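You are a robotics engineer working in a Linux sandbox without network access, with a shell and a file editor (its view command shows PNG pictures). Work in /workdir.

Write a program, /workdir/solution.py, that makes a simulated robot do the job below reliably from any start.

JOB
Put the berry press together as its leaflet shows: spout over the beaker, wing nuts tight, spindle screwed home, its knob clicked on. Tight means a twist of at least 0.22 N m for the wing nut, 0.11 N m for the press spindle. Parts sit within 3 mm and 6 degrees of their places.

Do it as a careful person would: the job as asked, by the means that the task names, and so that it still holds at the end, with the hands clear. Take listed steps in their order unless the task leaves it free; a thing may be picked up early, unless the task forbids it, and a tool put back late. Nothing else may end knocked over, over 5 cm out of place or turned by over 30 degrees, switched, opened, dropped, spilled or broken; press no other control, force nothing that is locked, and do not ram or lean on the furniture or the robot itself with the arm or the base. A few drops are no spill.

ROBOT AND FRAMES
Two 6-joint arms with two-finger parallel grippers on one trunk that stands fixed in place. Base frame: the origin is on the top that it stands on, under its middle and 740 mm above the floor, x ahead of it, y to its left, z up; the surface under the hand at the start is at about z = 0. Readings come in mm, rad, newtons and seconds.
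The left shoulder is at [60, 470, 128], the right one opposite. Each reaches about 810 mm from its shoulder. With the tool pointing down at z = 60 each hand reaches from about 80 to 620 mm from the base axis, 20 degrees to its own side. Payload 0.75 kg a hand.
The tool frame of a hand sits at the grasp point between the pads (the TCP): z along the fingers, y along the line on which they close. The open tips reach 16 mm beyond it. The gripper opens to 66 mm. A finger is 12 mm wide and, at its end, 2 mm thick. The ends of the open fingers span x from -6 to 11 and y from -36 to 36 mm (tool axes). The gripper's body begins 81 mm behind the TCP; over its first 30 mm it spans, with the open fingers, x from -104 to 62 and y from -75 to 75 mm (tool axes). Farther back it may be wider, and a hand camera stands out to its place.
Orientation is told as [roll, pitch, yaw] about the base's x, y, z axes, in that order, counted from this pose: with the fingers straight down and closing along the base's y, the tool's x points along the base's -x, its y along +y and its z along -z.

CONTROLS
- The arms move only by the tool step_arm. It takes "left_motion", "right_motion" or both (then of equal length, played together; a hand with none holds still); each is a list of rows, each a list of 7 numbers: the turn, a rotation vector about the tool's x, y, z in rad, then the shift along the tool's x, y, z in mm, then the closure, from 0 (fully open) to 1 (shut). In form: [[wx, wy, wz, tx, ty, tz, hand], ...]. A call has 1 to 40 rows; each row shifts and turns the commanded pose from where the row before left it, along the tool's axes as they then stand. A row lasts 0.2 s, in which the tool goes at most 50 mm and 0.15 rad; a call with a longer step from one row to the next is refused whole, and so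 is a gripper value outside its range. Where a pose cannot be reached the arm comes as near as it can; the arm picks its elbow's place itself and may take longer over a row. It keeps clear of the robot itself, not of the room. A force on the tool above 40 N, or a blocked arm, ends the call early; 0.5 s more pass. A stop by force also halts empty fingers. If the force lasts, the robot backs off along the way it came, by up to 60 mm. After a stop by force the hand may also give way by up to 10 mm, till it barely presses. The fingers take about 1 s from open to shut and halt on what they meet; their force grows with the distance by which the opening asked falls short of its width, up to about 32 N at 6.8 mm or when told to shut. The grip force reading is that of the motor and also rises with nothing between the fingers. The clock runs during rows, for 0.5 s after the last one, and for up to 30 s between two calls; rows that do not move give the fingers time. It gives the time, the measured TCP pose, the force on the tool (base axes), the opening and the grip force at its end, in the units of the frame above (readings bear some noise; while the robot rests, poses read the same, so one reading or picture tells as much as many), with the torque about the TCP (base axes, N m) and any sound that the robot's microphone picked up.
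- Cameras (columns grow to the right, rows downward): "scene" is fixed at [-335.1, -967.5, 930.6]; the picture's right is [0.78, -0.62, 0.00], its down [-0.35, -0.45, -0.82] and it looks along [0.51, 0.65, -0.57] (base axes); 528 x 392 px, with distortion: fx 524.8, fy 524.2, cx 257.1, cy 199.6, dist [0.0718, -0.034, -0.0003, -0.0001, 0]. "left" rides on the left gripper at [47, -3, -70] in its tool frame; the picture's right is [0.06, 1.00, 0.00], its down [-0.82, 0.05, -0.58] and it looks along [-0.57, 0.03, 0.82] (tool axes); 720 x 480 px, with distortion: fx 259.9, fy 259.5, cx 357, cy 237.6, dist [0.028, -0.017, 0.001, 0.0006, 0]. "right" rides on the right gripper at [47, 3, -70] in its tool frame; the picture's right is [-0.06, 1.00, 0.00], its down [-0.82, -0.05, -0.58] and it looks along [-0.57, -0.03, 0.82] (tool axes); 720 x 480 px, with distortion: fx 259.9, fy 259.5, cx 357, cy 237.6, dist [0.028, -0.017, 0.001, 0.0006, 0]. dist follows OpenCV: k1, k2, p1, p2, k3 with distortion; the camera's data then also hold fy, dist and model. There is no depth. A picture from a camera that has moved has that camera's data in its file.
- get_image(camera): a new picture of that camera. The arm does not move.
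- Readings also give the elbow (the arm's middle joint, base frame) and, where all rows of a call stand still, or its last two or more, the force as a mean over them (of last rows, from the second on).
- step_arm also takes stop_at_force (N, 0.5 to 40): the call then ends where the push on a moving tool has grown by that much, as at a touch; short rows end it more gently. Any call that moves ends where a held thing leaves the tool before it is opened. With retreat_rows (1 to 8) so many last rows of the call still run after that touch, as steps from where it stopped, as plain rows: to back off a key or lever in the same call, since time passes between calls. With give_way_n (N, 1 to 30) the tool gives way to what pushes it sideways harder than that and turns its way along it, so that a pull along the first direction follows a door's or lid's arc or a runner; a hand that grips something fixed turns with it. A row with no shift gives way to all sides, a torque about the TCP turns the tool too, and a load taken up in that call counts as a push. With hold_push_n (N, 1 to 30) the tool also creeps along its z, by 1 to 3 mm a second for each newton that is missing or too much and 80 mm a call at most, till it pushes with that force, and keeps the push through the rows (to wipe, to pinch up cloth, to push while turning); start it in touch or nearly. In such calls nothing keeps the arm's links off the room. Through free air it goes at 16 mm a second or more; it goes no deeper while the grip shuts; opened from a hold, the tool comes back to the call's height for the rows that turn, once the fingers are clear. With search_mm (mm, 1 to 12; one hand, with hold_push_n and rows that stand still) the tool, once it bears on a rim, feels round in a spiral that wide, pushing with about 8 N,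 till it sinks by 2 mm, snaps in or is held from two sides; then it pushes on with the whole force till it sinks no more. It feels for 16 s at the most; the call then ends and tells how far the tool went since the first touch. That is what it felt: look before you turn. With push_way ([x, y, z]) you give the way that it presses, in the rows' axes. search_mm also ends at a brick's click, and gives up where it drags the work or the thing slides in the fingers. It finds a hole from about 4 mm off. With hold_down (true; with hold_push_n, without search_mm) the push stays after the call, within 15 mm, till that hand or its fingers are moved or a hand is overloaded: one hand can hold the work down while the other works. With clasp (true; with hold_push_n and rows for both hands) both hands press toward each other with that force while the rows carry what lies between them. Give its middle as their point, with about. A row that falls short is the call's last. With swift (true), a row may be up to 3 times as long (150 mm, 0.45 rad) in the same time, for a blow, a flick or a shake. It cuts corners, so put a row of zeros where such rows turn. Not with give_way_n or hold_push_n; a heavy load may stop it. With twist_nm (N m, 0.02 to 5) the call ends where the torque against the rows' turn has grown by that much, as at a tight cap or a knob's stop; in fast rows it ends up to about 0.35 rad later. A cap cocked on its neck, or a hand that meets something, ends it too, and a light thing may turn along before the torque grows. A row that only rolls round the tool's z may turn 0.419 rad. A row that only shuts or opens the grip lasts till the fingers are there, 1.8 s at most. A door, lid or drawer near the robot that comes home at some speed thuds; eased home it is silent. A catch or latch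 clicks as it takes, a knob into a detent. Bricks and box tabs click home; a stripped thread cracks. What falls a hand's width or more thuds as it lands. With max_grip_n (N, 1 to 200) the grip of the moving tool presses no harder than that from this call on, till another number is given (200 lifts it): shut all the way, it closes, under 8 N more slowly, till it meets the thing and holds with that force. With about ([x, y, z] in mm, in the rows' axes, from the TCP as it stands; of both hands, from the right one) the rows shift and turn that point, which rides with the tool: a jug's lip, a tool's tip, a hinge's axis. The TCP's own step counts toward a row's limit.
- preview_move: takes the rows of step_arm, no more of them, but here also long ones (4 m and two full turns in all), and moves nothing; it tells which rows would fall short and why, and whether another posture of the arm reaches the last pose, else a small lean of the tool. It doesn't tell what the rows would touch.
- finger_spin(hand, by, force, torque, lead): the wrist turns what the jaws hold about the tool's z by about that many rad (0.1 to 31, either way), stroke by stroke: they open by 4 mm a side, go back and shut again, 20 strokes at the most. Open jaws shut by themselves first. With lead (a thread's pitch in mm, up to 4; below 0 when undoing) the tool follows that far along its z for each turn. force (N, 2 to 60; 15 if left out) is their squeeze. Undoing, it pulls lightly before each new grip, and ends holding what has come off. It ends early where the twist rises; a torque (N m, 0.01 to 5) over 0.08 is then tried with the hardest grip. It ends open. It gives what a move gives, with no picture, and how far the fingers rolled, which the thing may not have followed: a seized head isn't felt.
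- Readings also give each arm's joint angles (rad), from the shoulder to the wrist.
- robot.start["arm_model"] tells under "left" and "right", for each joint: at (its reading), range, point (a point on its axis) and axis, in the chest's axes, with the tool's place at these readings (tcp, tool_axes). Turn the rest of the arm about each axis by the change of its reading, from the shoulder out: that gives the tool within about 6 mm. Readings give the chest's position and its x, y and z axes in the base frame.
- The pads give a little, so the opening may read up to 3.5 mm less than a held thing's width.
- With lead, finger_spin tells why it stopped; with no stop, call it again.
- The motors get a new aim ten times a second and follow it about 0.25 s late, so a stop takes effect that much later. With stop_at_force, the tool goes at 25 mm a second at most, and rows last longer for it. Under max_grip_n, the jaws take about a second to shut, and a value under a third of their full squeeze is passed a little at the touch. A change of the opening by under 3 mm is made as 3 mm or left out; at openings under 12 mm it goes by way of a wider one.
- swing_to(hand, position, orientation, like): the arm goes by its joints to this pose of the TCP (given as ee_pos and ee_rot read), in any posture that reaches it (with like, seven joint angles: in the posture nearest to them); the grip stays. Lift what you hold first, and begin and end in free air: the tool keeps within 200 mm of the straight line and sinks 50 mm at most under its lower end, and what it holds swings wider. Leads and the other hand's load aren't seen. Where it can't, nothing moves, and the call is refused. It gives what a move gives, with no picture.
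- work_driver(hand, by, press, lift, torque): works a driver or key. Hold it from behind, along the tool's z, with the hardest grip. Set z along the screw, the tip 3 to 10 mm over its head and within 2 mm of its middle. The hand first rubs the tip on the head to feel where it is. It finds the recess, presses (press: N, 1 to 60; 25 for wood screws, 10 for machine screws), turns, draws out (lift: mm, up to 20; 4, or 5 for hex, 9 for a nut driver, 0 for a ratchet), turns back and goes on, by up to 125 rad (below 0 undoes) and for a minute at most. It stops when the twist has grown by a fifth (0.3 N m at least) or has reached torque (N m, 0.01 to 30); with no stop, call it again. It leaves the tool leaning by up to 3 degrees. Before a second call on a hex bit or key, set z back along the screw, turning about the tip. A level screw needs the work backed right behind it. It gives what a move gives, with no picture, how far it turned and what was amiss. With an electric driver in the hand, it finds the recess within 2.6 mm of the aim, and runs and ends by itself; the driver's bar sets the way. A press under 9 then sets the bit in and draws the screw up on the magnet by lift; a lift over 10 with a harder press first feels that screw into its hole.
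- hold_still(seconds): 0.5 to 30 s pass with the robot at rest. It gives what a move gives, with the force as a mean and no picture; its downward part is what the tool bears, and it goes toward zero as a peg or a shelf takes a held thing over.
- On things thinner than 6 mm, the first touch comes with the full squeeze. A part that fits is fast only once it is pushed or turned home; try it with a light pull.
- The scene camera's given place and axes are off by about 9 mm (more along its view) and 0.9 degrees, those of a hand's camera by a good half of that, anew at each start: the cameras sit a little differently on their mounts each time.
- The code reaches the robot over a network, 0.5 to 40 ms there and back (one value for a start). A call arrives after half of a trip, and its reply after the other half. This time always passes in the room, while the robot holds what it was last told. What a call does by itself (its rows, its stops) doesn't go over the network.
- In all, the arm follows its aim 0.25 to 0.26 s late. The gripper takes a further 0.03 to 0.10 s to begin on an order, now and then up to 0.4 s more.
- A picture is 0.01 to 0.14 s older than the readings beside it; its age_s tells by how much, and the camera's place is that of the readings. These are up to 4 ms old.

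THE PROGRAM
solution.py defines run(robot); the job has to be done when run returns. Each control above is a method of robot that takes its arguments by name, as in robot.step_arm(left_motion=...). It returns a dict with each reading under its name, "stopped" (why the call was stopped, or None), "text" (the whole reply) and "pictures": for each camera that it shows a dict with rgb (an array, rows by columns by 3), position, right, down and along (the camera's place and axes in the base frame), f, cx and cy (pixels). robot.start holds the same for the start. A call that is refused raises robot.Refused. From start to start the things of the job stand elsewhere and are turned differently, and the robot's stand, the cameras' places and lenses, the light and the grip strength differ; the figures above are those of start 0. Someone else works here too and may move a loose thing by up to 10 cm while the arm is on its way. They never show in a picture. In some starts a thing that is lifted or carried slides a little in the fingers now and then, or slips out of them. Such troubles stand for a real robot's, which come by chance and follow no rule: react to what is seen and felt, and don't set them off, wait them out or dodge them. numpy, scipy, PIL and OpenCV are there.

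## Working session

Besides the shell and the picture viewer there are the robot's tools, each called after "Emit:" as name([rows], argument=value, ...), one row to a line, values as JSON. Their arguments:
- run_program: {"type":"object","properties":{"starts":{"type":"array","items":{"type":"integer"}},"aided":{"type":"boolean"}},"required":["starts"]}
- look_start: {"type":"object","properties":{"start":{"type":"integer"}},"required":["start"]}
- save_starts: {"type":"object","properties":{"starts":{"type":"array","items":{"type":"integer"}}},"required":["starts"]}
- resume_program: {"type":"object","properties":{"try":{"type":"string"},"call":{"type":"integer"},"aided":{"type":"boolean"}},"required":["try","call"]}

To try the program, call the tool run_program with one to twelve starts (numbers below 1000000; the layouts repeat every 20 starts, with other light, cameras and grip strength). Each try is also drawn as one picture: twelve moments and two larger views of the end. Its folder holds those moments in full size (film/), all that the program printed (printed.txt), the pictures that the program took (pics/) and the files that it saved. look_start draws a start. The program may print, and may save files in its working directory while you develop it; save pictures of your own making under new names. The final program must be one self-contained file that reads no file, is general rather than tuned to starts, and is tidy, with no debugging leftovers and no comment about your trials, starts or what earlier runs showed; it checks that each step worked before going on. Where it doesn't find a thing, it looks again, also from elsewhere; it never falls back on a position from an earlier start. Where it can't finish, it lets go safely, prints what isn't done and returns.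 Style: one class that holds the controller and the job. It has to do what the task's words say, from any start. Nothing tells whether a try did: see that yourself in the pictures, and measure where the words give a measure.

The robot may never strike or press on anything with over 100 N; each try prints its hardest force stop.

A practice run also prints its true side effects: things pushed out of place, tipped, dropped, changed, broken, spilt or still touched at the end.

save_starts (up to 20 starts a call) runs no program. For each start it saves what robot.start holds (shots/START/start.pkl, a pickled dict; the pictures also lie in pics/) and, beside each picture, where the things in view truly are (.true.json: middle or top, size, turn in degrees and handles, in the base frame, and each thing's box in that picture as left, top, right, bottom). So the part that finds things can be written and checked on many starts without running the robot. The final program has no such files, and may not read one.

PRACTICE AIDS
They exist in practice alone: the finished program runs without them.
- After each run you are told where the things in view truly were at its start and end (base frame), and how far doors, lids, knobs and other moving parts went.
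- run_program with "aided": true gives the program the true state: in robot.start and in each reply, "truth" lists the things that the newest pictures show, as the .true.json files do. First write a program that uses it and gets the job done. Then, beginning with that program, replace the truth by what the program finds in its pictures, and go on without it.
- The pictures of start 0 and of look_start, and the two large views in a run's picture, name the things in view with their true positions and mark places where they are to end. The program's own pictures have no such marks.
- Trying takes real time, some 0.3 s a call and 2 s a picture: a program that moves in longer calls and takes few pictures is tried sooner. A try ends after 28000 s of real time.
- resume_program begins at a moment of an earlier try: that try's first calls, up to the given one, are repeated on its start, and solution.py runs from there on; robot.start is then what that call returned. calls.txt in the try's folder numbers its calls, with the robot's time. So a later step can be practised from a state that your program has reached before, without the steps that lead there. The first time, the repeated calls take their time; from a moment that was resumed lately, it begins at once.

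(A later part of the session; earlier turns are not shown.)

```bash
cd /workdir && cat src/j_job.py
```

```text
    # ------------------------------------------------------------ taking and placing parts

    def seat_pose(self, seat):
        return pose(apply(self.things[seat.on].pose, seat.at), self.things["stand"].pose[:3, :3])

    def draw_back(self, arm, by=BACK_OFF):
        """Moves the hand away from its work: the empty hand along its own axis, unless another way is freer."""
        room, hand, T = self.room([arm.held]), self.hand_points(self.width(arm), arm.held), self.tool(arm)
        back, inward, moves = -T[:3, 2], unit((arm.shoulder - T[:3, 3]) * [1, 1, 0]), []
        ways = [Z, unit(Z + 0.5 * inward)] if arm.held else [back, unit(back + 0.4 * inward), unit(back + Z), Z]
        for rank, (share, way) in enumerate(product((1, 0.5), ways)):
            stations = [joints_for(arm.shoulder, shifted(T, s * share * by * way)) for s in (0.2, 0.45, 0.7, 1)]
            if min(spare for _, spare in stations) > 0:
                free = self.clearance(room, arm, [q for q, _ in stations], hand)
                moves.append((min(free, MARGIN) - 0.7 * rank, share * by * way))
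        if moves:
            self.slide(arm, shifted(T, max(moves, key=lambda move: move[0])[1]), 8, free=False)

    def let_go(self, arm, opening):
        self.set_opening(arm, min(opening, OPEN))
        if arm.held:
            arm.held.pose, arm.held = self.tool(arm) @ arm.held.in_hand, None
        self.draw_back(arm)

    def take(self, thing, plan):
        """Picks a part up and measures how it lies in the hand."""
        arm, opening = plan.arm, min(plan.width + 2 * PICK_PLAY, OPEN)

        def grip_pose(back):
            T = self.above_support(thing.pose @ plan.grip, opening, thing.shape, thing.pose)
            return shifted(T, -back * T[:3, 2])

        self.set_opening(arm, opening)
        self.go(arm, grip_pose(BACK_OFF))
        thing.lost = True
        thing.tried.append(self.goal(arm))
        for back, spread in ((12, doubt(2.5, 4, 4)), (0, doubt(1, 1))):
            expected = thing.pose
            self.observe(arm, thing, spread)
            if thing.score < POOR_FIT or max(np.divide(gap(expected, thing.pose), (12, 14 * DEG))) > 1:
                raise Trouble(f"the {thing.kind} is not where it was")
            self.slide(arm, grip_pose(back), 8 if back else 4)
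        if self.settle(arm, 1.5, tries=2) > 4:
            raise Trouble(f"the hand does not get to the {thing.kind}")
        self.set_opening(arm, 0, KINDS[thing.kind].force)
        if self.width(arm) < EMPTY or abs(self.width(arm) - plan.width) > 4 and not plan.rough:
            self.let_go(arm, opening)
            raise Trouble(f"the fingers missed the {thing.kind}")
        T = self.tool(arm)
        thing.in_hand, thing.base, thing.lost = inv(T) @ thing.pose, None, plan.rough
        thing.source = plan.end if plan.rough else thing.pose
        thing.in_hand[1, 3] -= apply(thing.in_hand @ plan.grip, TIPS)[1]
        arm.held, arm.plan, arm.grip, arm.usual_score, arm.misses = thing, plan, self.width(arm), thing.score, 0
        self.slide(arm, shifted(T, PICK_LIFT * Z), 8, free=False)
        if not plan.rough:
            self.track(arm)

    def track(self, arm, at_press=False):
        """Measures anew how the held part lies in the hand."""
        thing, grip = arm.held, arm.plan.grip
        held = abs(self.width(arm) - arm.grip) < 4
        if held:
            self.observe(arm, thing, doubt(1.5, 1), at_press)
        if not held or thing.score < 0.6 * arm.usual_score:
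            thing.lost, thing.in_hand = True, inv(grip)
            raise Trouble(f"the {thing.kind} has slipped in the fingers")
        arm.usual_score = max(min(arm.usual_score, thing.score), GOOD_FIT)
        if KINDS[thing.kind].pick_yaws is ROUND:
            thing.in_hand = thing.in_hand @ pose(rot=turn(-turn_vector(grip @ thing.in_hand)[2] * Z))

    def set_down(self, arm, at):
        """Puts the held part down on the table. If it is not known how it lies in the hand, it is let go just above."""
        thing, at = arm.held, self.landing(arm, at)
        self.go(arm, shifted(at, PICK_LIFT * Z) @ inv(thing.in_hand))
        for height in (10, 3 * thing.lost):
            if not thing.lost:
                self.track(arm)
            self.slide(arm, shifted(self.above_support(at @ inv(thing.in_hand), arm.grip, thing.shape, at), height * Z), 5)
        self.let_go(arm, arm.plan.width + 2 * PICK_PLAY)
        if not thing.lost:
            self.observe(arm, thing, doubt(3, 3))
        thing.lost, thing.tried = thing.lost or thing.score < GOOD_FIT, []

    def set_back(self, arm):
        if arm.held:
            self.set_down(arm, arm.held.source)

    def put(self, arm, seat):
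        """Lowers the held part onto its seat, watching both, and lets it go."""
        thing, plan, room = arm.held, arm.plan, self.room([arm.held])
        rot = (inv(self.seat_pose(seat)) @ plan.end)[:3, :3]

        def over_seat(height, aside=(0, 0), yaw=0):
            return self.seat_pose(seat) @ pose([*aside, height], turn(yaw * Z) @ rot) @ inv(thing.in_hand)

        def offset():
            self.track(arm, at_press=True)
            q, spare = joints_for(arm.shoulder, over_seat(0))
            if spare < 4 or self.clearance(room, arm, [q], self.hand_points(arm.grip)) < -1:
                arm.misses += 2
                raise Trouble(f"the {thing.kind} has turned too far in the fingers")
            return inv(self.seat_pose(seat)) @ thing.pose

        def aims(aside):
            for _ in range(5):
                self.slide(arm, over_seat(seat.contact + 4, aside), 6)
                miss = np.linalg.norm(offset()[:2, 3] - aside)
                if miss < seat.play:
                    break
            return miss < 2 * seat.play

        def is_below(height):
            off = offset()
            return off[2, 3] + 0.8 * thing.shape.high[0] * max(angle(off[:3, 2], Z) - 1.5 * DEG, 0) < height

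        def sinks(height, aside, lag):
            """Presses the part down lightly, and wipes it round there if something holds it up."""
            self.slide(arm, over_seat(height, aside), 3, free=False)
            if is_below(height + lag):
                return True
            wipe = [over_seat(height, aside + 2.5 * np.sin(a / 3) * np.array([np.cos(a), np.sin(a)]), 2.5 * DEG * np.sin(5 * a / 3))
                    for a in np.linspace(0, 3 * np.pi, 25)]
            self.follow(arm, [joints_for(arm.shoulder, T)[0] for T in wipe])
            return is_below(height + lag)

        self.go(arm, over_seat(seat.lift), room)
        offset()
        stages = [(seat.contact - 7, 3.5)] + [(seat.contact - 16, 5)] * (seat.contact > 25)
        for aside in np.array([(0, 0), (0, 0), (1.2, 0), (-0.6, 1), (-0.6, -1)]) * (-1) ** arm.misses:
            if aims(aside) and all(sinks(height, aside, lag) for height, lag in stages):
                self.slide(arm, over_seat(-1.5), 4, free=False)
                if is_below(2) or sinks(-5, np.zeros(2), 8.8):
                    return self.let_go(arm, plan.width + 2 * PLACE_PLAY)
            for height in (apply(inv(self.seat_pose(seat)), thing.pose[:3, 3])[2], seat.contact + 10):
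                self.slide(arm, over_seat(height), 6, free=False)
            offset()
        arm.misses += 1
        raise Trouble(f"the {thing.kind} does not go onto its seat")

    def sits(self, arm, thing, seat):
        """Whether a picture shows a part upright in its place."""
        self.observe(arm, thing, doubt(2, 2), at_press=True)
        off = inv(self.seat_pose(seat)) @ thing.pose
        if thing.score < POOR_FIT or abs(off[2, 3]) > 4.2 or angle(off[:3, 2], Z) > 6 * DEG:
            return False
        thing.pose = self.seat_pose(seat) @ pose(off[:3, 3] * [1, 1, 0], turn(upright(off[:3, 2], Z)) @ off[:3, :3])
        self.observe(arm, thing, doubt(0.05, 1, 2, 0.3), at_press=True)
        return np.linalg.norm(apply(inv(self.seat_pose(seat)), thing.pose[:3, 3])[:2]) < seat.within

    def confirm_seat(self, arm, thing, seat):
        """Checks that a part that was let go sits in its place, if need be also from above. From then on
        it belongs to the stand."""
        placed = thing.pose
        if not self.sits(arm, thing, seat):
            thing.pose, above = placed, apply(self.seat_pose(seat), (thing.shape.high[2] + 30) * Z)
            above[2] = max(above[2], self.things["stand"].pose[2, 3] + SHOULDER)
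            arm, rot = self.reach_down(above, 0)
            self.set_opening(arm, OPEN)
            self.go(arm, pose(above, rot))
            if not self.sits(arm, thing, seat):
                thing.lost = thing.score < FAIR_FIT
                raise Trouble(f"the {thing.kind} does not sit in its place")
        thing.base, thing.seat, self.clicked = self.things["stand"], seat, False

    def fetch(self, seat):
        """Picks up the loose part that is easiest to bring to a seat. Returns the arm that holds it."""
        loose = [thing for thing in self.things.values() if thing.kind == seat.kind and not thing.base]
        for thing in loose:
            if thing.pose is None or thing.lost:
                self.locate(thing)
        plans = [(plan, thing) for thing in loose if (plan := self.plan_for(thing, seat))]
        if not plans:
            loose[0].lost, loose[0].tried = True, []
            raise Trouble(f"no grip takes the {seat.kind} to its seat")
        plan, thing = min(plans, key=lambda item: item[0].cost)
        self.take(thing, plan)
        return plan.arm

    def mount(self, seat):
        """Brings a part of the right kind onto a seat."""
        for _ in range(6):
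            arm = next((arm for arm in self.arms if arm.held), None) or self.fetch(seat)
            if not arm.plan.halfway:
                break
            self.set_down(arm, arm.plan.end)
        else:
            raise Trouble(f"no grip takes the {seat.kind} to its seat")
        thing = arm.held
        self.put(arm, seat)
        self.confirm_seat(arm, thing, seat)
        return thing

    # ------------------------------------------------------------ screwing and pressing

    def reach_down(self, point, behind):
        """The nearer arm, and its most upright tool orientation with the TCP a distance behind a point."""
        arm = min(self.arms, key=lambda arm: np.linalg.norm(arm.shoulder - point))
        out = unit((point - arm.shoulder) * [1, 1, 0])
        for lean in np.arange(0, 31) * DEG:
            y, z = np.cross(Z, out), np.sin(lean) * out - np.cos(lean) * Z
            rot = np.c_[np.cross(y, z), y, z]
            if joints_for(arm.shoulder, pose(point - (behind + 28) * z, rot))[1] > 12:
                return arm, rot
        raise Trouble("the press is out of reach")

    def wrench(self, arm, torque):
        """Rolls on in small steps until the twist at rest has reached a torque. Returns whether it has."""
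        for to in np.arange(arm.goal[5], min(arm.goal[5] + 45 * DEG, JOINT_HIGH[5]), 4 * DEG)[1:]:
            self.roll(arm, to, rest=2)
            if self.twist(arm) > torque:
                return True
            if gap(self.tool(arm), self.goal(arm))[0] > 6:
                break
        return False

    def height_on_stand(self, arm, part):
        """Measures how far a part has been screwed down and, if it is a nut, how it is turned."""
        for yaw in (15, 50) if part.kind == "nut" else [0.1]:
            self.observe(arm, part, doubt(0.2, 0.25, yaw, 1.5), at_press=True)
            if part.score > GOOD_FIT:
                break
        if part.score < POOR_FIT / 2:
            part.base, part.lost = None, True
            raise Trouble(f"the {part.kind} has come off")
        return apply(inv(self.things["stand"].pose), part.pose[:3, 3])[2]

    def tighten_nut(self, nut):
        """Drives the wings round with the half-open fingers as with a fork, half a turn at a stroke."""
        arm, rot = self.reach_down(apply(nut.pose, WINGS * Z), 11)

        def fork(back=0):
            x, y, _ = nut.pose[:3, 1] @ rot
            behind_wings = wrap(np.arctan2(-x, y) + 0.45 + 0.9, np.pi) - 0.9
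            return pose(apply(nut.pose, WINGS * Z) - (11 + back) * rot[:, 2], rot @ turn(behind_wings * Z))

        self.set_opening(arm, 54)
        self.go(arm, fork(28))
        self.height_on_stand(arm, nut)
        for _ in range(9):
            self.hold_at(arm, fork())
            for _ in range(4):
                snug = self.roll(arm, 2.35, 0.25, opening=24, max_grip_n=15, twist_nm=0.1) or self.twist(arm) > 0.2
                tight = snug and gap(self.tool(arm), fork())[0] < 7 and self.wrench(arm, NUT_TWIST)
                y = self.tool(arm)[:3, 1]
                nut.pose = pose(nut.pose[:3, 3], turn((np.arctan2(y[1], y[0]) - 33 * DEG) * Z))
                self.roll_back(arm, fork(), 54)
                if snug:
                    break
            if self.height_on_stand(arm, nut) < NUT_HOME + 3 and tight:
                return self.draw_back(arm, 28)
        raise Trouble("the wing nut does not tighten")

    def screw_spindle(self, spindle):
        """Turns the spindle by its collar, a third of a turn at a stroke, until it is home and tight."""
        arm, rot = self.reach_down(apply(spindle.pose, COLLAR * Z), 8)

        def grip(roll, back=0):
            return pose(apply(spindle.pose, (COLLAR - 1) * Z) - (8 + back) * rot[:, 2], rot @ turn(roll * Z))

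        def screws_down():
            for _ in range(3):
                snug = self.roll(arm, 1.1, 0.2, opening=0, max_grip_n=10, twist_nm=0.12) or self.twist(arm) > 0.18
                if self.width(arm) < 24:
                    raise Trouble("the fingers missed the spindle")
                self.roll_back(arm, grip(-0.4 if snug else -1.1), 44)
                if snug:
                    return True
            return False

        self.set_opening(arm, 44)
        self.go(arm, grip(-1.1, 28))
        self.height_on_stand(arm, spindle)
        snug = tight = False
        for _ in range(14):
            self.hold_at(arm, grip(-0.4 if snug else -1.1))
            if snug:
                self.set_opening(arm, 0, 20)
                snug = tight = self.wrench(arm, SPINDLE_TWIST)
                self.set_opening(arm, 44)
            else:
                snug, tight = screws_down(), False
            if self.height_on_stand(arm, spindle) < SPINDLE_HOME + 3.5 and tight:
                return self.draw_back(arm, 28)
        raise Trouble("the spindle does not screw home")

    def click_knob(self, knob):
        """Presses on the knob with the shut fingers, harder and harder, until it clicks."""
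        arm, rot = self.reach_down(apply(knob.pose, KNOB_TOP * Z), 16)

        def above(height):
            return pose(apply(knob.pose, (KNOB_TOP + height) * Z), rot) @ pose(-TIPS)

        self.set_opening(arm, OPEN)
        self.go(arm, above(20))
        self.height_on_stand(arm, knob)
        self.set_opening(arm, 0, 20)
        self.slide(arm, above(5), 4)
        self.settle(arm, 1.5)
        for push in (14, 22, 30):
            self.play(arm, [], rest=14, hold_push_n=push, push_way=(-Z @ rot).tolist())
            if self.clicked:
                break
        self.sync(arm)
        self.slide(arm, above(22), 6, free=False)
        if not self.clicked:
            raise Trouble("the knob did not click")

    # ------------------------------------------------------------ the job

    def back_out(self, arm):
        """Moves a hand that is near something to where it has more room."""
        hand = self.hand_points(self.width(arm), arm.held)
        if self.clearance(self.room([arm.held]), arm, [self.joints(arm)], hand) < 2 * ROUTE_MARGIN:
            self.draw_back(arm)

    def recover(self):
        """Clears the hands after a mishap and looks for what has been lost."""
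        for arm in self.arms:
            if arm.held and self.width(arm) < EMPTY:
                thing, arm.held = arm.held, None
                below = (self.tool(arm) @ thing.in_hand)[:3, 3] * [1, 1, 0]
                thing.lost = np.linalg.norm((below - arm.plan.end[:3, 3])[:2]) > 25
                thing.pose = resting(thing.shape, thing.source[:3, :3], below + BOARD_TOP * Z) if thing.lost else arm.plan.end
            self.back_out(arm)
            if arm.held and (arm.held.lost or arm.misses > 1):
                self.set_back(arm)
        for thing in self.things.values():
            if thing.lost:
                self.locate(thing)

    def persist(self, step, subject):
        """Does a step, trying again after mishaps."""
        for attempt in range(ATTEMPTS):
            try:
                if attempt:
                    self.recover()
                return step(subject)
            except Trouble as trouble:
                print(f"The {subject.kind} needs another try: {trouble}")
        raise Trouble(f"the {subject.kind} could not be fitted")

    def clear_away(self, thing):
        """Moves a part that lies so close to the stand that it could not be taken in its turn."""
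        arm = next((arm for arm in self.arms if arm.held), None)
        plan = None if arm else self.plan_early(thing)
        if not arm and not plan and thing.tried:
            thing.tried = []
            plan = self.plan_early(thing)
        if plan:
            self.take(thing, plan)
            arm = plan.arm
        if arm:
            self.set_down(arm, arm.plan.end)

    def assemble(self, seat):
        """Does one step of the leaflet."""
        part = next((thing for thing in self.things.values() if thing.base and thing.seat is seat), None)
        part = part or self.mount(seat)
        fasten = dict(nut=self.tighten_nut, spindle=self.screw_spindle, knob=self.click_knob).get(seat.kind)
        if fasten:
            fasten(part)

    def run(self):
        steps = list(SEATS)
        try:
            self.take_stock()
            for thing in self.things.values():
                if thing.lost:
                    self.persist(self.locate, thing)
            for thing in self.things.values():
                if thing.kind in KINDS and gap(thing.pose, self.things["stand"].pose)[0] < 220:
                    self.persist(self.clear_away, thing)
            while steps:
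                self.persist(self.assemble, steps[0])
                steps.pop(0)
        except Trouble as trouble:
            print(f"Stopped, as {trouble}. Not done:", ", ".join(seat.kind for seat in steps))
        self.withdraw()

    def withdraw(self):
        """Leaves the hands empty and clear of everything."""
        for arm, action in product(self.arms, (self.back_out, self.set_back, self.park)):
            try:
                action(arm)
            except Trouble as trouble:
                print(f"The {arm.name} arm could not withdraw as planned: {trouble}")


def run(robot):
    PressJob(robot).run()
```

```bash
cd /workdir && cat src/a_geom.py src/b_solids.py src/c_shapes.py
```

```text
"""Puts the berry press together as its leaflet shows.

The hand cameras survey the table and calibrate the arms. Each part is found by fitting its
known shape to the edges in the pictures, is picked up, measured in the hand, set in its place
and checked. Lengths are in mm, angles in rad, poses are 4 x 4 matrices in the base frame.
"""
from contextlib import suppress
from itertools import combinations, product
from types import SimpleNamespace as Record

import cv2
import numpy as np
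from scipy import ndimage
from scipy.spatial import ConvexHull
from scipy.spatial.transform import Rotation

DEG = np.pi / 180
X, Y, Z = np.eye(3)


# ---------------------------------------------------------------- poses

def pose(at=(0, 0, 0), rot=None):
    T = np.eye(4)
    T[:3, 3] = at
    if rot is not None:
        T[:3, :3] = rot
    return T


def turn(vector):
    return cv2.Rodrigues(np.asarray(vector, float))[0]


def turn_vector(rot):
    return Rotation.from_matrix(rot[:3, :3]).as_rotvec()


def inv(T):
    return pose(-T[:3, :3].T @ T[:3, 3], T[:3, :3].T)


def apply(T, points):
    return np.asarray(points, float) @ T[:3, :3].T + T[:3, 3]


def unit(v):
    return v / (np.linalg.norm(v, axis=-1, keepdims=True) + 1e-12)


def shifted(T, by):
    return pose(T[:3, 3] + by, T[:3, :3])


def turned(T, vector, about):
    rot = turn(vector)
    return pose(about + rot @ (T[:3, 3] - about), rot @ T[:3, :3])


def spun(T, yaws):
    """A pose turned about its own z axis by each of some angles."""
    return [T @ pose(rot=turn(yaw * Z)) for yaw in yaws]


def gap(A, B):
    """Distance and angle between two poses."""
    cos = (np.trace(A[:3, :3].T @ B[:3, :3]) - 1) / 2
    return np.linalg.norm(A[:3, 3] - B[:3, 3]), np.arccos(np.clip(cos, -1, 1))


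def angle(a, b):
    return np.arccos(np.clip(unit(a) @ unit(b), -1, 1))


def upright(a, b):
    """The smallest turn that takes direction a to direction b."""
    return unit(np.cross(a, b) + 1e-9 * X) * angle(a, b)


def between(A, B, s):
    return pose(A[:3, 3] + s * (B[:3, 3] - A[:3, 3]), A[:3, :3] @ turn(s * turn_vector(inv(A) @ B)))


def wrap(a, period=2 * np.pi):
    return (a + period / 2) % period - period / 2


# ---------------------------------------------------------------- solids
# A solid has a signed distance function and edge samples. A sample is a row of: point, tangent,
# the normals of the two faces that meet there, its length, and whether it is a crease. Creases
# show wherever one of their faces does; other samples only where they form the outline.

def edge_samples(a, b, n1, n2, crease, step):
    a, b = np.asarray(a, float), np.asarray(b, float)
    length = np.linalg.norm(b - a)
    count = int(length / step + 0.77) or 1
    along = (np.arange(count)[:, None] + 0.5) / count
    return np.c_[a + along * (b - a), np.tile(np.r_[unit(b - a), n1, n2, length / count, crease], (count, 1))]


def polygon_distance(corners, u, v):
    nearest, inside = np.full(u.shape, np.inf), np.zeros(u.shape, bool)
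    for (ax, ay), (bx, by) in zip(corners, np.roll(corners, -1, 0)):
        if not ax == bx == 0:
            s = np.clip(((u - ax) * (bx - ax) + (v - ay) * (by - ay)) / ((bx - ax) ** 2 + (by - ay) ** 2), 0, 1)
            nearest = np.minimum(nearest, np.hypot(u - ax - s * (bx - ax), v - ay - s * (by - ay)))
        if ay != by:
            inside ^= ((ay > v) != (by > v)) & (u < ax + (v - ay) * (bx - ax) / (by - ay))
    return np.where(inside, -nearest, nearest)


def outward(corners):
    sides = unit(np.roll(corners, -1, 0) - corners)
    return np.c_[sides[:, 1], -sides[:, 0]]


def placed(samples, distance, T):
    moved = samples.copy()
    moved[:, :3] = apply(T, samples[:, :3])
    moved[:, 3:12] = (samples[:, 3:12].reshape(-1, 3) @ T[:3, :3].T).reshape(-1, 9)
    return Record(samples=moved, distance=distance and (lambda p: distance(apply(inv(T), p))))


def ring_samples(r, z, n1, n2, crease, step):
    count = max(16, int(2 * np.pi * r / step + 0.27))
    a = (np.arange(count) + 0.5) * 2 * np.pi / count
    out = np.c_[np.cos(a), np.sin(a), 0 * a]
    return np.c_[r * out + z * Z, np.cross(Z, out), n1[0] * out + n1[1] * Z, n2[0] * out + n2[1] * Z,
                 np.full(count, 2 * np.pi * r / count), np.full(count, crease)]


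def lathe(profile, T=pose(), step=2.5):
    """A body of revolution; the (radius, height) profile runs anticlockwise."""
    profile = np.array(profile, float)
    normals, samples = outward(profile), []
    for i, (r, z) in enumerate(profile):
        (r2, z2), (nr, nz) = profile[(i + 1) % len(profile)], normals[i]
        if r > 0:
            samples.append(ring_samples(r, z, normals[i - 1], normals[i], normals[i - 1] @ normals[i] < 0.85, step))
        if nr > 0.3:
            count = 24 if r < 15 else 48
            half = np.pi / count
            sides = [[nr * np.cos(half), s * nr * np.sin(half), nz] for s in (-1, 1)]
            limb = edge_samples([r, 0, z], [r2, 0, z2], *sides, False, step)
            samples += [placed(limb, None, pose(rot=turn(2 * half * k * Z))).samples for k in range(count)]
    return placed(np.vstack(samples),
                  lambda p: polygon_distance(profile, np.hypot(p[:, 0], p[:, 1]), p[:, 2]), T)


def prism(outline, low, high, T=pose(), step=2.5):
    """An anticlockwise outline drawn out along z."""
    outline = np.array(outline, float)
    normals, samples = np.c_[outward(outline), np.zeros(len(outline))], []
    for i, (a, b) in enumerate(zip(outline, np.roll(outline, -1, 0))):
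        samples += [edge_samples([*a, low], [*b, low], normals[i], -Z, True, step),
                    edge_samples([*a, high], [*b, high], normals[i], Z, True, step),
                    edge_samples([*a, low], [*a, high], normals[i - 1], normals[i],
                                 normals[i - 1] @ normals[i] < 0.75, step)]

    def distance(p):
        d = np.c_[polygon_distance(outline, p[:, 0], p[:, 1]), np.maximum(low - p[:, 2], p[:, 2] - high)]
        return np.linalg.norm(np.maximum(d, 0), axis=1) + np.minimum(d.max(1), 0)

    return placed(np.vstack(samples), distance, T)


def hull(corners):
    """A convex body that hides things and can be hit, but whose edges are not looked for."""
    planes = ConvexHull(corners).equations
    return Record(samples=np.zeros((0, 14)), corners=np.array(corners, float),
                  distance=lambda p: (p @ planes[:, :3].T + planes[:, 3]).max(1))


def ring(r, z, T=pose(), face=(0, 1), step=2.5):
    """A circle drawn on a surface."""
    return placed(ring_samples(r, z, face, face, True, step), None, T)


def stroke(a, b, face=Z, T=pose(), step=2.5):
    """A line drawn on a surface."""
    return placed(edge_samples(a, b, face, face, True, step), None, T)


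def box(x0, x1, y0, y1, z0, z1):
    return hull(list(product((x0, x1), (y0, y1), (z0, z1))))


def rounded(x0, x1, y0, y1, r):
    centres = [(x1 - r, y1 - r), (x0 + r, y1 - r), (x0 + r, y0 + r), (x1 - r, y0 + r)]
    return [(x + r * np.cos(a), y + r * np.sin(a))
            for k, (x, y) in enumerate(centres) for a in (k + np.linspace(0, 1, 6)) * np.pi / 2]


def shape(*solids, cut=None, cell=1.0):
    """Joins solids into one shape, with a distance grid and a cloud of surface points."""
    def distance(p):
        d = np.min([s.distance(p) for s in solids if s.distance], 0)
        return np.maximum(d, -cut.distance(p)) if cut else d

    samples = np.vstack([s.samples for s in solids])
    samples = samples[abs(distance(samples[:, :3])) < 0.45]
    extent = np.vstack([samples[:, :3]] + [s.corners for s in solids if hasattr(s, "corners")])
    low, high = extent.min(0), extent.max(0)
    origin = low - 6 * cell
    size = np.ceil((high - low) / cell).astype(int) + 13
    nodes = origin + cell * np.indices(size).reshape(3, -1).T
    grid = np.concatenate([distance(part) for part in np.array_split(nodes, len(nodes) // 20000 + 1)])
    near = abs(grid) < 0.6 * cell
    grid = grid.reshape(size).astype(np.float32)
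    normals = unit(np.stack([g.ravel()[near] for g in np.gradient(grid)], 1))
    skin = nodes[near] - grid.ravel()[near, None] * normals
    spacing = np.clip(np.linalg.norm(high - low) / 20, 2.5, 8)
    keep = np.unique(np.floor(skin / spacing).astype(int), axis=0, return_index=True)[1]
    return Record(samples=samples, grid=grid, origin=origin, cell=cell, skin=skin[keep], normals=normals[keep],
                  low=low, high=high, middle=(low + high) / 2,
                  radius=np.linalg.norm(extent - (low + high) / 2, axis=1).max())


def distance_to(body, points):
    """Signed distance of points, given in the shape's own frame."""
    at = (points - body.origin) / body.cell
    inside = np.clip(at, 0, np.array(body.grid.shape) - 1)
    d = ndimage.map_coordinates(body.grid, inside.T, order=1)
    beyond = body.cell * np.linalg.norm(at - inside, axis=1)
    return np.where(beyond > 0, np.hypot(beyond + 5 * body.cell, np.sqrt(np.maximum(d * d - 25 * body.cell ** 2, 0))), d)


def resting(body, rot, spot):
    """The pose in which a shape, turned as given, lies on a level spot."""
    return pose(spot - rot @ body.middle * [1, 1, 0] - (body.skin @ rot[2]).min() * Z, rot)


def hidden(points, eye, things):
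    """Which points have one of the (shape, pose) things between them and the eye."""
    blocked = np.zeros(len(points), bool)
    reach, way = np.linalg.norm(eye - points, axis=1), unit(eye - points)
    for body, T in things:
        to_middle = apply(T, body.middle) - points
        along = (to_middle * way).sum(1)
        half = np.sqrt(np.maximum(body.radius ** 2 - (to_middle ** 2).sum(1) + along ** 2, 0))
        s, end = np.maximum(along - half, 1.2), np.minimum(along + half, reach)
        start, heading = apply(inv(T), points), way @ T[:3, :3]
        active = np.flatnonzero((s < end) & ~blocked)
        for _ in range(60):
            if not len(active):
                break
            d = distance_to(body, start[active] + s[active, None] * heading[active])
            blocked[active[d < -0.35]] = True
            s[active] += np.maximum(d, 1.0) + 0.35
            active = active[(d >= -0.35) & (s[active] < end[active])]
    return blocked



# ---------------------------------------------------------------- the things and the hand
# A part's frame has its origin under its axis, z up. The stand's origin lies under the axis of
# the press, its posts stand along x and the beaker's ring lies toward -y.

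STANDING = turn(np.pi / 2 * X)
POST, RING, SHOULDER, STUD_TOP = 85.0, -96.0, 165.0, 199.0


def stand_shape():
    post = [(0, 11), (7.5, 11), (7.5, SHOULDER), (3.9, SHOULDER), (3.9, STUD_TOP - 2), (1.9, STUD_TOP), (0, STUD_TOP)]
    lug = [(59.7, 62.2), (66.8, 62.2), (66.8, 74), (63.1, 74), (59.7, 68.6)]
    return shape(prism(rounded(-104.2, 104.2, -130, 69.6, 20), 0, 11, step=4),
                 lathe([(23.3, 11), (28, 11), (28, 18), (23.3, 18)], pose(RING * Y)),
                 lathe([(0, 11), (32.7, 11), (21.8, 19), (21.8, 57.2), (67, 57.2), (67, 62.2), (0, 62.2)], step=4),
                 *[lathe(post, pose(x * X), 4) for x in (-POST, POST)],
                 *[prism(lug, -4.7, 4.7, pose(rot=turn((90 + a) * DEG * Z) @ STANDING))
                   for a in (0, 60, -60, 120, -120, 159, -159)], cell=2)


def board_shape():
    corners = np.array([(1, 1), (-1, 1), (-1, -1), (1, -1)])
    inlay = np.c_[corners * (144.6, 344.6), np.full(4, 9)]
    return shape(prism(corners * (150, 350), 0, 9, step=8),
                 *[stroke(a, b, step=8) for a, b in zip(inlay, np.roll(inlay, 1, 0))], cell=4)


def leaflet_shape():
    face = [(-96.5, -210, 0), (-96.5, 210, 0), (56, 210, 265), (56, -210, 265)]
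    return shape(hull(face + [(96.5, -210, 0), (96.5, 210, 0)]),
                 *[stroke(a, b, (-0.87, 0, 0.5), step=8) for a, b in zip(face, np.roll(face, 1, 0))], cell=8)


def pan_shape():
    spout = [(-12.2, 0), (12.2, 0), (12.2, 21), (9.9, 21), (9.9, 4), (-9.9, 4), (-9.9, 21), (-12.2, 21)]
    return shape(lathe([(0, 0), (58, 0), (58, 21), (55, 21), (55, 4), (0, 4)]),
                 lathe([(0, 4), (3.9, 4), (3.9, 18.5), (1.9, 20.5), (0, 20.5)]),
                 prism(spout, 54, 88, pose(rot=STANDING)), cut=box(-9.8, 9.8, -70, -40, 4.1, 30))


def nut_shape():
    wing = [(7, 2.2), (13, 4.2), (20.2, 12.9), (18, 21.7), (12.3, 20.8), (7.1, 11.8)]
    return shape(lathe([(4.3, 0), (8.25, 0), (8.25, 11), (4.3, 11)], step=1.5),
                 *[prism(wing, -1.7, 1.7, pose(rot=turn(a * Z) @ STANDING), 1.5) for a in (0, np.pi)], cell=0.5)


def make_shapes():
    return dict(
        board=board_shape(), leaflet=leaflet_shape(), stand=stand_shape(), pan=pan_shape(), nut=nut_shape(),
        block=shape(prism([(27.4, 27.4), (-27.4, 27.4), (-27.4, -27.4), (27.4, -27.4)], 0, 30), ring(6.6, 30),
                    cut=lathe([(0, 4), (6.6, 4), (6.6, 40), (0, 40)])),
        beaker=shape(lathe([(0, 0), (22, 0), (25, 41.4), (22, 41.4), (19.1, 4), (0, 4)])),
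        disc=shape(lathe([(4.4, 0), (37.5, 0), (37.5, 7.3), (11, 7.3), (11, 24), (4.4, 24)]),
                   *[ring(r, 7.3) for r in (16, 19, 23, 26, 30, 33)]),
        basket=shape(lathe([(40, 0), (45.4, 0), (45.4, 70), (40, 70)]),
                     *[ring(45.5, z, face=(1, 0)) for z in (7.4, 18, 51.8, 62.2)]),
        plate=shape(lathe([(0, 0), (37.3, 0), (37.3, 10.5), (11.8, 10.5), (11.8, 60), (9, 60), (9, 62), (0, 62)])),
        bar=shape(prism(rounded(-103, 103, -14.9, 14.9, 10.5), 0, 18),
                  lathe([(0, 18), (12.9, 18), (12.9, 22), (0, 22)]), ring(6.6, 22),
                  *[ring(5.1, 18, pose(x * X)) for x in (-POST, POST)]),
        spindle=shape(lathe([(0, 0), (3.7, 0), (4.7, 1), (4.7, 19), (5.7, 21.3), (5.7, 58.5), (14.7, 58.5),
                             (14.7, 75.3), (5, 75.3), (5, 88.2), (3.6, 90), (0, 90)], step=2), cell=0.7),
        knob=shape(lathe([(0, 0), (24.7, 0), (28.2, 4.5), (28.2, 15), (26.2, 20), (0, 23)])),
        finger=shape(hull([(x, y, z) for z, xs, thick in ((16.5, (-2, 8), 2.5), (-35, (-16, 19), 21),
                                                          (-58, (-24, 22), 30), (-76, (-24, 22), 30))
                           for x in xs for y in (0, thick)]), box(0, 25, 4, 34, -66, -46), cell=2),
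        palm=shape(box(-42, 18, -76, 76, -108, -75), box(-104, 62, -24, 24, -125, -81),
                   box(-40, 40, -40, 40, -200, -100), cell=5),
        robot=shape(box(-50, 50, -50, 50, 0, 700),
                    *[box(-140, front, y - half, y + half, 0, top) for y in (-470, 470)
                      for front, half, top in ((170, 80, 90), (135, 102, 70), (110, 60, 180))], cell=12))


ROUND, HALF = np.arange(24) * 15 * DEG, (0, np.pi)
LEANS = np.union1d(range(-150, 151, 10), range(-45, 46, 5)) * DEG


def grips(at, across, width, depth, yaws=(0,), cost=0.0, loose=0.0, down=-Z, leans=LEANS):
    """Ways to hold a part: the pads close along a direction on a point, their tips a depth beyond it.
    A loose grip is good for carrying, and costs that much more for seating the part."""
    return [Record(at=turn(a * Z) @ at, across=turn(a * Z) @ across, down=down, width=width, depth=depth,
                   cost=cost, loose=loose, leans=leans) for a in yaws]


def handling(force, ways, pick_yaws=ROUND, yaws=ROUND, rests=(0,), front=np.zeros(3)):
    """A part's grip force and grips, the turns about its axis that leave it alike and that its seat allows,
    the tilts in degrees at which it lies still, and the side of it that the camera should keep in view."""
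    return Record(force=force, grips=ways, pick_yaws=pick_yaws, yaws=yaws, rests=rests, front=front)


KINDS = dict(
    beaker=handling(10, grips(36 * Z, X, 50, 12)),
    pan=handling(30, grips(14 * Z, X, 7.8, 7, ROUND[:12]), [0], [0], front=-Y),
    disc=handling(25, grips(18 * Z, X, 22, 7)),
    basket=handling(30, grips((42.7, 0, 58), X, 5.4, 11)),
    plate=handling(25, grips(50 * Z, X, 23.6, 11)),
    bar=handling(30, grips(11.5 * Z, Y, 29.6, 8), HALF, HALF),
    nut=handling(25, grips(6 * Z, Y, 16.4, 4) + grips(14 * Z, X, 40, 5, loose=4)
                 + grips(5.5 * Z, Z, 11, -1, cost=0.5, loose=np.inf, down=Y), HALF, rests=(0, 90)),
    spindle=handling(30, grips(66.8 * Z, X, 29, 8) + grips(47 * Z, X, 11.2, 5, cost=0.6)
                     + grips(66.9 * Z, Z, 16.8, -7.2, cost=0.5, loose=np.inf, down=Y, leans=[0]), rests=(80,)),
    knob=handling(30, grips(11.5 * Z, X, 56, 8)))


def lying(turns, tips=(0,), circle=360):
    """Orientations: tipped about the own x axis by some degrees, then turned in steps about the vertical."""
    return [turn(a * circle / turns * DEG * Z) @ turn(tip * DEG * X) for tip in tips for a in range(turns)]


def looks(colour, turns, tilts=(12, 22)):
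    """A colour as logarithms of red over green and green over blue, likely orientations, and tilts on the board's edge."""
    return Record(colour=colour, turns=turns, tilts=tilts)


FACING_US = [turn(a * DEG * Z) for a in range(-24, 25, 3)]
LOOKS = dict(
    board=looks(None, FACING_US, ()), leaflet=looks(None, FACING_US, ()), stand=looks((0.8, 0.09), lying(60), ()),
    bar=looks((0.8, 0.09), lying(40, circle=180), ()), basket=looks((0.22, 0.34), lying(1)),
    beaker=looks((-0.21, -0.1), lying(1)), block=looks((0.17, 0.35), lying(8, circle=90)),
    disc=looks((0.02, 0.06), lying(1)), pan=looks((0.06, 0.17), lying(36), (9,)), plate=looks((0.14, 0.26), lying(1)),
    knob=looks((0.28, 0.22), lying(1)),
    nut=looks((0.19, 0.58), lying(24, (70, 90, 115, 135)) + lying(12, (0, 180), 180), (25,)),
    spindle=looks((0.01, 0.04), lying(40, (72, 81, 90, 99)), ()))
BOARD_HUE = (0.05, 0.11)
BOARD_TOP, BASE_TOP = 9.0, 20.0
SURE_FIT, GOOD_FIT, FAIR_FIT, WEAK_FIT, POOR_FIT = 0.47, 0.42, 0.34, 0.3, 0.22     # shares of edges that are found

MARGIN, ROUTE_MARGIN = 3.0, 14.0       # least clearance at the work and on the way
SUNK = 5.5                             # how much lower the table is taken to be in planning
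PICK_PLAY, PLACE_PLAY = 8.0, 5.0       # gap between each open finger and the part
PICK_LIFT, BACK_OFF = 40.0, 45.0
REGRIP_COST, ROUGH_COST = 1.2, 15.0    # on the scale of the tool's squared lean
SKEWS = np.arange(-36, 37, 12) * DEG   # how far a pinch may be turned from a proper grip
SLIDE = (2.5 * DEG, 7 * DEG, 5 * DEG, 3, 1.2, 3)        # how a held part may turn and shift, in tool axes
POSTURE_DOUBT, READING_DOUBT = 0.3 * DEG, 0.08 * DEG    # joint errors in a new posture and after a look

# Postures of the right arm from which its camera sees the table; the left arm mirrors them.
SURVEY = DEG * np.array([(6, -20, 3, 9, 114, 8), (8, -5, -15, 6, 104, -1), (0, -57, 30, 37, 89, -47),
                         (43, -4, -10, 19, 102, 44), (37, 8, -27, 9, 96, 36), (52, 9, -29, 7, 95, -31),
                         (39, 14, -37, 1, 115, -101), (38, -9, -4, -2, 101, -42), (52, 1, -24, -14, 115, 91)])


def seat(kind, on, at, contact, lift, play=1.0, within=4.0):
    """A part's place on another, the height above it of the first contact and of the approach, the aim's
    play, and how far aside the part may then seem to sit; that is less where the seat does not centre it."""
    return Record(kind=kind, on=on, at=np.array(at, float), contact=contact, lift=lift, play=play, within=within)


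SEATS = [seat("beaker", "stand", (0, RING, 11), 7, 22, 0.7), seat("pan", "stand", (0, 0, 62.2), 12, 27),
         seat("disc", "pan", (0, 0, 4), 17, 32, within=2.4), seat("basket", "stand", (0, 0, 66.2), 8, 38, within=2.4),
         seat("plate", "stand", (0, 0, 90), 46, 61, within=2.4), seat("bar", "stand", (0, 0, SHOULDER), 34, 49),
         seat("nut", "stand", (-POST, 0, 190), 9, 24), seat("nut", "stand", (POST, 0, 190), 9, 24),
         seat("spindle", "bar", (0, 0, 3), 19, 34), seat("knob", "spindle", (0, 0, 76), 14, 29, 0.7)]
NUT_HOME, SPINDLE_HOME = 183.0, 155.5  # heights on the stand
WINGS, COLLAR, KNOB_TOP = 12.0, 66.8, 23.0     # heights on the nut, the spindle and the knob
NUT_TWIST, SPINDLE_TWIST = 0.42, 0.24  # N m to be read at the wrist, whose own friction takes up to 0.12
ATTEMPTS = 7
```

```bash
cd /workdir && cat src/d_arm.py src/e_vision.py
```

```text
# ---------------------------------------------------------------- arm kinematics
# Joint angles turn right-handed about z, y, y, x, y, x; at zero the upper arm stands upright and
# the forearm and the tool point ahead.

UPPER_ARM, FOREARM, HAND_LENGTH = np.array([59.55, 0, 300]), 300.0, 199.9
TOOL_AXES = np.array([[0, 0, 1.0], [0, 1, 0], [-1, 0, 0]])
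OPEN, EMPTY = 66.0, 1.5                # the widest opening, and the widest with nothing in the shut fingers
TIPS = np.array([2.7, 0, 16.5])        # the point between the fingertips
DOWN = np.diag([-1.0, 1, -1])
JOINT_LOW = np.array([-3.0, -1.76, -1.47, -2.98, 0.25, -2.98])
JOINT_HIGH = np.array([3.0, 1.16, 1.45, 2.98, 2.13, 2.98])


def chain(shoulder, q):
    """The tool's pose, and the direction of and a point on each joint's axis."""
    r1 = turn(q[0] * Z)
    r2 = r1 @ turn(q[1] * Y)
    r3 = r2 @ turn(q[2] * Y)
    r4 = r3 @ turn(q[3] * X)
    r6 = r4 @ turn(q[4] * Y) @ turn(q[5] * X)
    elbow = shoulder + r2 @ UPPER_ARM
    wrist = elbow + FOREARM * r3[:, 0]
    return (pose(wrist + HAND_LENGTH * r6[:, 0], r6 @ TOOL_AXES),
            np.array([Z, r1[:, 1], r1[:, 1], r3[:, 0], r4[:, 1], r6[:, 0]]),
            np.array([shoulder, shoulder, elbow, wrist, wrist, wrist]))


def joints_for(shoulder, T):
    """Joint angles for a tool pose, and the reach to spare (below 0: too far)."""
    wrist = T[:3, 3] - HAND_LENGTH * T[:3, 2] - shoulder
    upper, bend = np.linalg.norm(UPPER_ARM), np.arctan2(UPPER_ARM[0], UPPER_ARM[2])
    spare = upper + FOREARM - np.linalg.norm(wrist)
    d = np.clip(upper + FOREARM - spare, 50, upper + FOREARM - 1e-3)
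    q1 = np.arctan2(wrist[1], wrist[0])
    q2 = (np.arctan2(np.hypot(*wrist[:2]), wrist[2]) - bend
          - np.arccos((upper ** 2 + d ** 2 - FOREARM ** 2) / (2 * upper * d)))
    q3 = np.pi / 2 + bend - np.arccos((upper ** 2 + FOREARM ** 2 - d ** 2) / (2 * upper * FOREARM))
    m = (turn(q1 * Z) @ turn((q2 + q3) * Y)).T @ T[:3, :3] @ TOOL_AXES.T
    return np.array([q1, q2, q3, np.arctan2(m[1, 0], -m[2, 0]), np.arccos(np.clip(m[0, 0], -1, 1)),
                     np.arctan2(m[0, 1], m[0, 2])]), spare


def twists(axes, points):
    """Columns of (turn, shift at the origin) for turns about the given axes."""
    return np.vstack([axes.T, np.cross(points, axes).T])


def free_twists(axes, point):
    """Columns for three turns about a point and three shifts, all along the given axes."""
    return np.c_[twists(axes, np.tile(point, (3, 1))), np.vstack([np.zeros((3, 3)), axes.T])]


def twisted(T, twist, near):
    """A pose after a small twist, which is exact near the given point."""
    return shifted(turned(T, twist[:3], near), twist[3:] + np.cross(twist[:3], near))


def reach_cost(q, spare):
    """How awkward a posture is; infinite beyond the arm's limits."""
    margin = np.minimum(q - JOINT_LOW, JOINT_HIGH - q).min()
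    if spare < 6 or margin < 0:
        return np.inf
    return 1.5 * max(0, 1 - spare / 45) ** 2 + max(0, 1 - margin / 0.3) ** 2 + 0.05 * q[3] ** 2 + 0.02 * q[5] ** 2


def servo_lead(shoulder, q, way):
    """How far the motors' aim has to lie ahead of the soft joints, against friction and weight."""
    T, axes, points = chain(shoulder, q)
    lever = (axes * np.cross(T[:3, 3] - 110 * T[:3, 2] - points, -Z)).sum(1) / 100
    friction = np.array([0.16, 0.05 + 0.16 * abs(lever[1]), 0.38, 0.13, 0.14, 0.18])
    return (way * friction - lever * [0, 0.25, 0.12, 0.55, 0.46, 0]) * DEG


def eased(count):
    """Fractions of a move that starts and ends gently."""
    return (1 - np.cos(np.pi * np.arange(1, count + 1) / count)) / 2

# ---------------------------------------------------------------- pictures

def new_view(picture, **state):
    """A picture freed of distortion, with the state of the arm that took it."""
    K = np.array([[picture["f"], 0, picture["cx"]], [0, picture["fy"], picture["cy"]], [0, 0, 1]])
    rgb = np.ascontiguousarray(picture["rgb"], np.uint8)
    maps = cv2.initUndistortRectifyMap(K, np.array(picture["dist"], float), None, K, rgb.shape[1::-1], cv2.CV_32FC1)
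    rgb = cv2.remap(rgb, *maps, cv2.INTER_LANCZOS4, borderMode=cv2.BORDER_REPLICATE)
    contrast = contrast_image(rgb)
    return Record(rgb=rgb, contrast=contrast, hue=hue_image(rgb), edges=edge_field(contrast), focal=np.diag(K)[:2], centre=K[:2, 2],
                  size=np.array(rgb.shape[1::-1]), **state)


def project(view, points):
    """Pixels and depths of base-frame points, and which of them lie in the picture."""
    p = apply(inv(view.camera), points)
    depth = np.maximum(p[:, 2], 1)
    pixels = p[:, :2] / depth[:, None] * view.focal + view.centre
    return pixels, depth, (depth > 5) & (pixels > 4).all(1) & (pixels < view.size - 5).all(1)


def rays(view, pixels):
    """Unit rays in the camera's frame."""
    return unit(np.c_[(pixels - view.centre) / view.focal, np.ones(len(pixels))])


def sampled(image, pixels):
    return cv2.remap(image, pixels.astype(np.float32), None, cv2.INTER_LINEAR)


def free_pixels(view, bodies, level):
    """A mask of the pixels whose rays come down to a level without meeting the fingers or the bodies."""
    coarse = view.size // 6
    pixels = (np.indices(coarse[::-1]).reshape(2, -1).T[:, ::-1] + 0.5) * view.size / coarse
    eye, ways = view.camera[:3, 3], rays(view, pixels) @ view.camera[:3, :3].T
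    ends = eye + ways * np.minimum((eye[2] - level) / np.maximum(-ways[:, 2:], 1e-3), 1000)
    blocked = hidden(ends, eye, view.fingers + bodies).reshape(coarse[::-1]).astype(np.float32)
    return cv2.resize(blocked, tuple(view.size)) < 0.05


def contrast_image(rgb):
    """Brightness and two colour differences; colour counts for more, since shadows have none."""
    r, g, b = np.moveaxis(rgb.astype(np.float32), 2, 0)
    return cv2.GaussianBlur(np.dstack([(r + g + b) / 3, 1.3 * (r - g), (r + g) / 2 - b]), (0, 0), 0.6)


def facing(body, T, eye):
    """The indices of the samples that make an edge as seen from the eye."""
    s = body.samples
    to_eye = unit(apply(inv(T), eye) - s[:, :3])
    f1, f2 = (s[:, 6:9] * to_eye).sum(1), (s[:, 9:12] * to_eye).sum(1)
    return np.flatnonzero((f1 * f2 < 0) | ((s[:, 13] > 0) & (np.minimum(f1, f2) > 0.05)))


def outline(view, body, T, others=(), spacing=3.0):
    """The edge samples of a shape that a view should show."""
    s, eye = body.samples, view.camera[:3, 3]
    index = facing(body, T, eye)
    points = apply(T, s[index, :3])
    pixels, depth, seen = project(view, points)
    along = project(view, points + 0.05 * s[index, 3:6] @ T[:3, :3].T)[0] - pixels
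    length = 20 * np.linalg.norm(along, axis=1) * s[index, 12]
    stride = np.maximum(1, spacing // np.maximum(length, 0.5)).astype(int)
    seen &= index % stride == 0
    seen[seen] = ~hidden(points[seen], eye, [(body, T), *others])
    return Record(local=s[index[seen], :3], tangents=s[index[seen], 3:6], weight=np.minimum(length * stride / 4, 1.5)[seen])


def find_edges(view, edges, T, reach, keep=4):
    """Adds the strongest colour steps across each sample of a shape: their offsets (px) and strengths (0 to 1)."""
    n, edges.pixels = len(edges.local), project(view, apply(T, edges.local))[0]
    along = project(view, apply(T, edges.local + 0.05 * edges.tangents))[0] - edges.pixels
    edges.normals = unit(along) @ [[0, 1], [-1, 0]]
    edges.offsets, edges.strength = np.zeros((n, keep)), np.zeros((n, keep))
    if not n:
        return edges
    s = np.arange(-reach - 1, reach + 1.01, 0.5)
    across = edges.pixels[:, None] + s[:, None] * edges.normals[:, None]
    side = (edges.normals @ [[0, 1], [-1, 0]])[:, None]
    colours = sum(cv2.remap(view.contrast, (across + k * side).astype(np.float32), None, cv2.INTER_CUBIC,
                            borderMode=cv2.BORDER_REPLICATE) for k in (-1.5, 0, 1.5)) / 3
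    step = np.linalg.norm(colours[:, 2:] - colours[:, :-2], axis=2)
    before, here, after = step[:, :-2], step[:, 1:-1], step[:, 2:]
    strength = np.where((here >= before) & (here > after), np.maximum(here - 2, 0) / (here + 4), 0)
    offsets = s[2:-2] + 0.25 * (before - after) / np.minimum(before - 2 * here + after, -1e-6)
    best = np.argsort(-strength * np.exp(-0.5 * (s[2:-2] / reach) ** 2), axis=1)[:, :keep]
    edges.offsets, edges.strength = np.take_along_axis(offsets, best, 1), np.take_along_axis(strength, best, 1)
    return edges


def edge_equations(view, edges, T, sigma):
    """Normal equations for a twist of the shape against the camera, and how well its edges agree."""
    points = apply(T, edges.local)
    pixels, depth, _ = project(view, points)
    errors = edges.offsets - ((pixels - edges.pixels) * edges.normals).sum(1)[:, None]
    likely = edges.strength ** 2 * np.exp(-0.5 * (errors / sigma) ** 2)
    total = likely.sum(1)
    error = (likely * errors).sum(1) / (total + 1e-9)
    weight = edges.weight * total / (total + 0.12) / (0.7 + 0.25 * sigma ** 2)
    p = apply(inv(view.camera), points)
    slope = np.c_[edges.normals, -(edges.normals * p[:, :2]).sum(1) / depth] * (view.focal[0] / depth)[:, None]
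    slope = slope @ view.camera[:3, :3].T
    J = np.c_[np.cross(points, slope), slope]
    agreement = (edges.strength * np.exp(-0.5 * (errors / 0.9) ** 2)).max(1, initial=0)
    return J.T @ (weight[:, None] * J), J.T @ (weight * error), agreement


def best_fit(view, edges, motions, spread, starts):
    """How much of each motion brings edge samples, given in the base frame, best onto the picture's
    edges. Fits from many starts, since parallel edges are easily taken for one another."""
    random, near, best = np.random.default_rng(0), edges.local.mean(0), None
    for k in range(starts):
        x = random.normal(0, spread) * (k > 0) if k < 0.7 * starts else best.x + random.normal(0, spread / 2)
        for sigma in (5, 2.5, 1.2):
            find_edges(view, edges, twisted(pose(), motions @ x, near), int(2 * sigma + 2))
            for _ in range(2):
                H, g, agreement = edge_equations(view, edges, twisted(pose(), motions @ x, near), sigma)
                x = x + np.linalg.solve(motions.T @ H @ motions + np.diag(spread ** -2.0), motions.T @ g - x / spread ** 2)
        rating = edges.weight @ agreement / (edges.weight.sum() + 20) - 0.004 * np.sum((x / spread) ** 2) - 0.01 * (k > 0)
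        if best is None or rating > best.rating:
            best = Record(rating=rating, x=x)
    return best.x


def edge_field(contrast):
    """Per pixel: the strength of a thin edge, and that times the cosine and sine of twice its direction."""
    dx, dy = (cv2.Sobel(contrast, cv2.CV_32F, *order, scale=1 / 8) for order in ((1, 0), (0, 1)))
    strongest = (dx * dx + dy * dy).argmax(2)[..., None]
    dx, dy = (np.take_along_axis(d, strongest, 2)[..., 0] for d in (dx, dy))
    step, twice = np.hypot(dx, dy), 2 * np.arctan2(dx, -dy)
    thin = cv2.Canny((20 * dx).astype(np.int16), (20 * dy).astype(np.int16), 50, 90, L2gradient=True) > 0
    strength = thin * np.maximum(step - 2, 0) / (step + 4)
    return np.dstack([strength, strength * np.cos(twice), strength * np.sin(twice)]).astype(np.float32)


def hue_image(rgb):
    logs = np.log(cv2.GaussianBlur(rgb, (0, 0), 1).astype(np.float32) + 8)
    return logs[..., :2] - logs[..., 1:]


def colour_fit(hue, colour):
    """How well hues fit a colour, which glare may have paled."""
    colour = np.array(colour, np.float32)
    share = np.clip(hue @ colour / (colour @ colour), 0.7, 1.4)[..., None]
    return np.exp(-0.5 * ((hue - share * colour) ** 2).sum(-1) / float(0.05 + 0.1 * np.linalg.norm(colour)) ** 2)


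def edge_votes(view, field, body, T, shifts, most=70):
    """For each shift of a shape: the edge strength along its edges, and their length in free pixels."""
    eye, rot = view.camera[:3, 3], view.camera[:3, :3]
    s = body.samples[facing(body, T, eye)]
    s = s[np.searchsorted(np.cumsum(s[:, 12]), (np.arange(most) + 0.5) / most * s[:, 12].sum())]
    s = s[~hidden(apply(T, s[:, :3]), eye, [(body, T)])]
    if not len(s):
        return np.zeros((2, len(shifts)))
    x, y, z = ((shifts @ rot).T[:, :, None] + apply(inv(view.camera) @ T, s[:, :3]).T[:, None]).astype(np.float32)
    tx, ty, tz = (s[:, 3:6] @ T[:3, :3].T @ rot).T.astype(np.float32)
    z = np.maximum(z, 1)
    x, y = x / z, y / z
    du, dv = tx - tz * x, ty - tz * y
    found = sampled(field, np.dstack([x, y]) * view.focal + view.centre)
    length = np.hypot(du, dv) + 1e-6
    weight = length * np.minimum(300 / z, 1.5)
    votes = (found[..., 1] * (du * du - dv * dv) + found[..., 2] * 2 * du * dv) / length ** 2
    return np.array([(weight * np.minimum(votes, 0.7)).sum(1), (weight * found[..., 0]).sum(1)]) / len(s)


def features(view):
    """Rays and descriptors of the picture's spots that are not on the fingers."""
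    sift = cv2.SIFT_create(2500, contrastThreshold=0.015, enable_precise_upscale=True)
    spots, descriptors = sift.detectAndCompute(cv2.cvtColor(view.rgb, cv2.COLOR_RGB2GRAY),
                                               free_pixels(view, [], 0).astype(np.uint8))
    return rays(view, np.array([spot.pt for spot in spots])), np.sqrt(descriptors / descriptors.sum(1, keepdims=True))


def shared_rays(first, second):
    """Pairs of rays that two pictures' features have in common."""
    (a, da), (b, db) = first, second
    likeness = da @ db.T
    rows, best = np.arange(len(a)), likeness.argmax(1)
    top, mutual = likeness[rows, best], likeness.argmax(0)[best] == rows
    likeness[rows, best] = 0
    good = mutual & (1 - top < 0.55 * (1 - likeness.max(1)))
    a, b = a[good], b[best[good]]
    if len(a) < 12:
        return a[:0], b[:0]
    fitting = cv2.findEssentialMat(a[:, :2] / a[:, 2:], b[:, :2] / b[:, 2:], np.eye(3), cv2.RANSAC, 0.999, 0.005)[1]
    keep = np.flatnonzero(fitting) if fitting is not None and fitting.sum() >= 12 else rows[:0]
    keep = keep[::len(keep) // 100 + 1]
    return a[keep], b[keep]


def ray_equations(match, sigma):
    """Normal equations for a twist of the first camera that makes shared rays meet."""
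    A, B = match.first.camera, match.second.camera
    a, b, base = match.a @ A[:3, :3].T, match.b @ B[:3, :3].T, A[:3, 3] - B[:3, 3]
    scale = match.first.focal[0] / np.linalg.norm(np.c_[np.cross(base, a), np.cross(base, b)], axis=1)
    normal = np.cross(a, b)
    error = normal @ base * scale
    J = np.c_[np.cross(A[:3, 3], normal) + np.cross(a, np.cross(b, base)), normal] * scale[:, None]
    weight = 1 / (0.4 * sigma ** 2 + error ** 2)
    return J.T @ (weight[:, None] * J), -J.T @ (weight * error)


def doubt(degrees, mm, yaw=None, height=None):
    """How far a thing may be turned and shifted from where it is taken to be."""
    return np.array([degrees * DEG, degrees * DEG, (degrees if yaw is None else yaw) * DEG,
                     mm, mm, mm if height is None else height])
```

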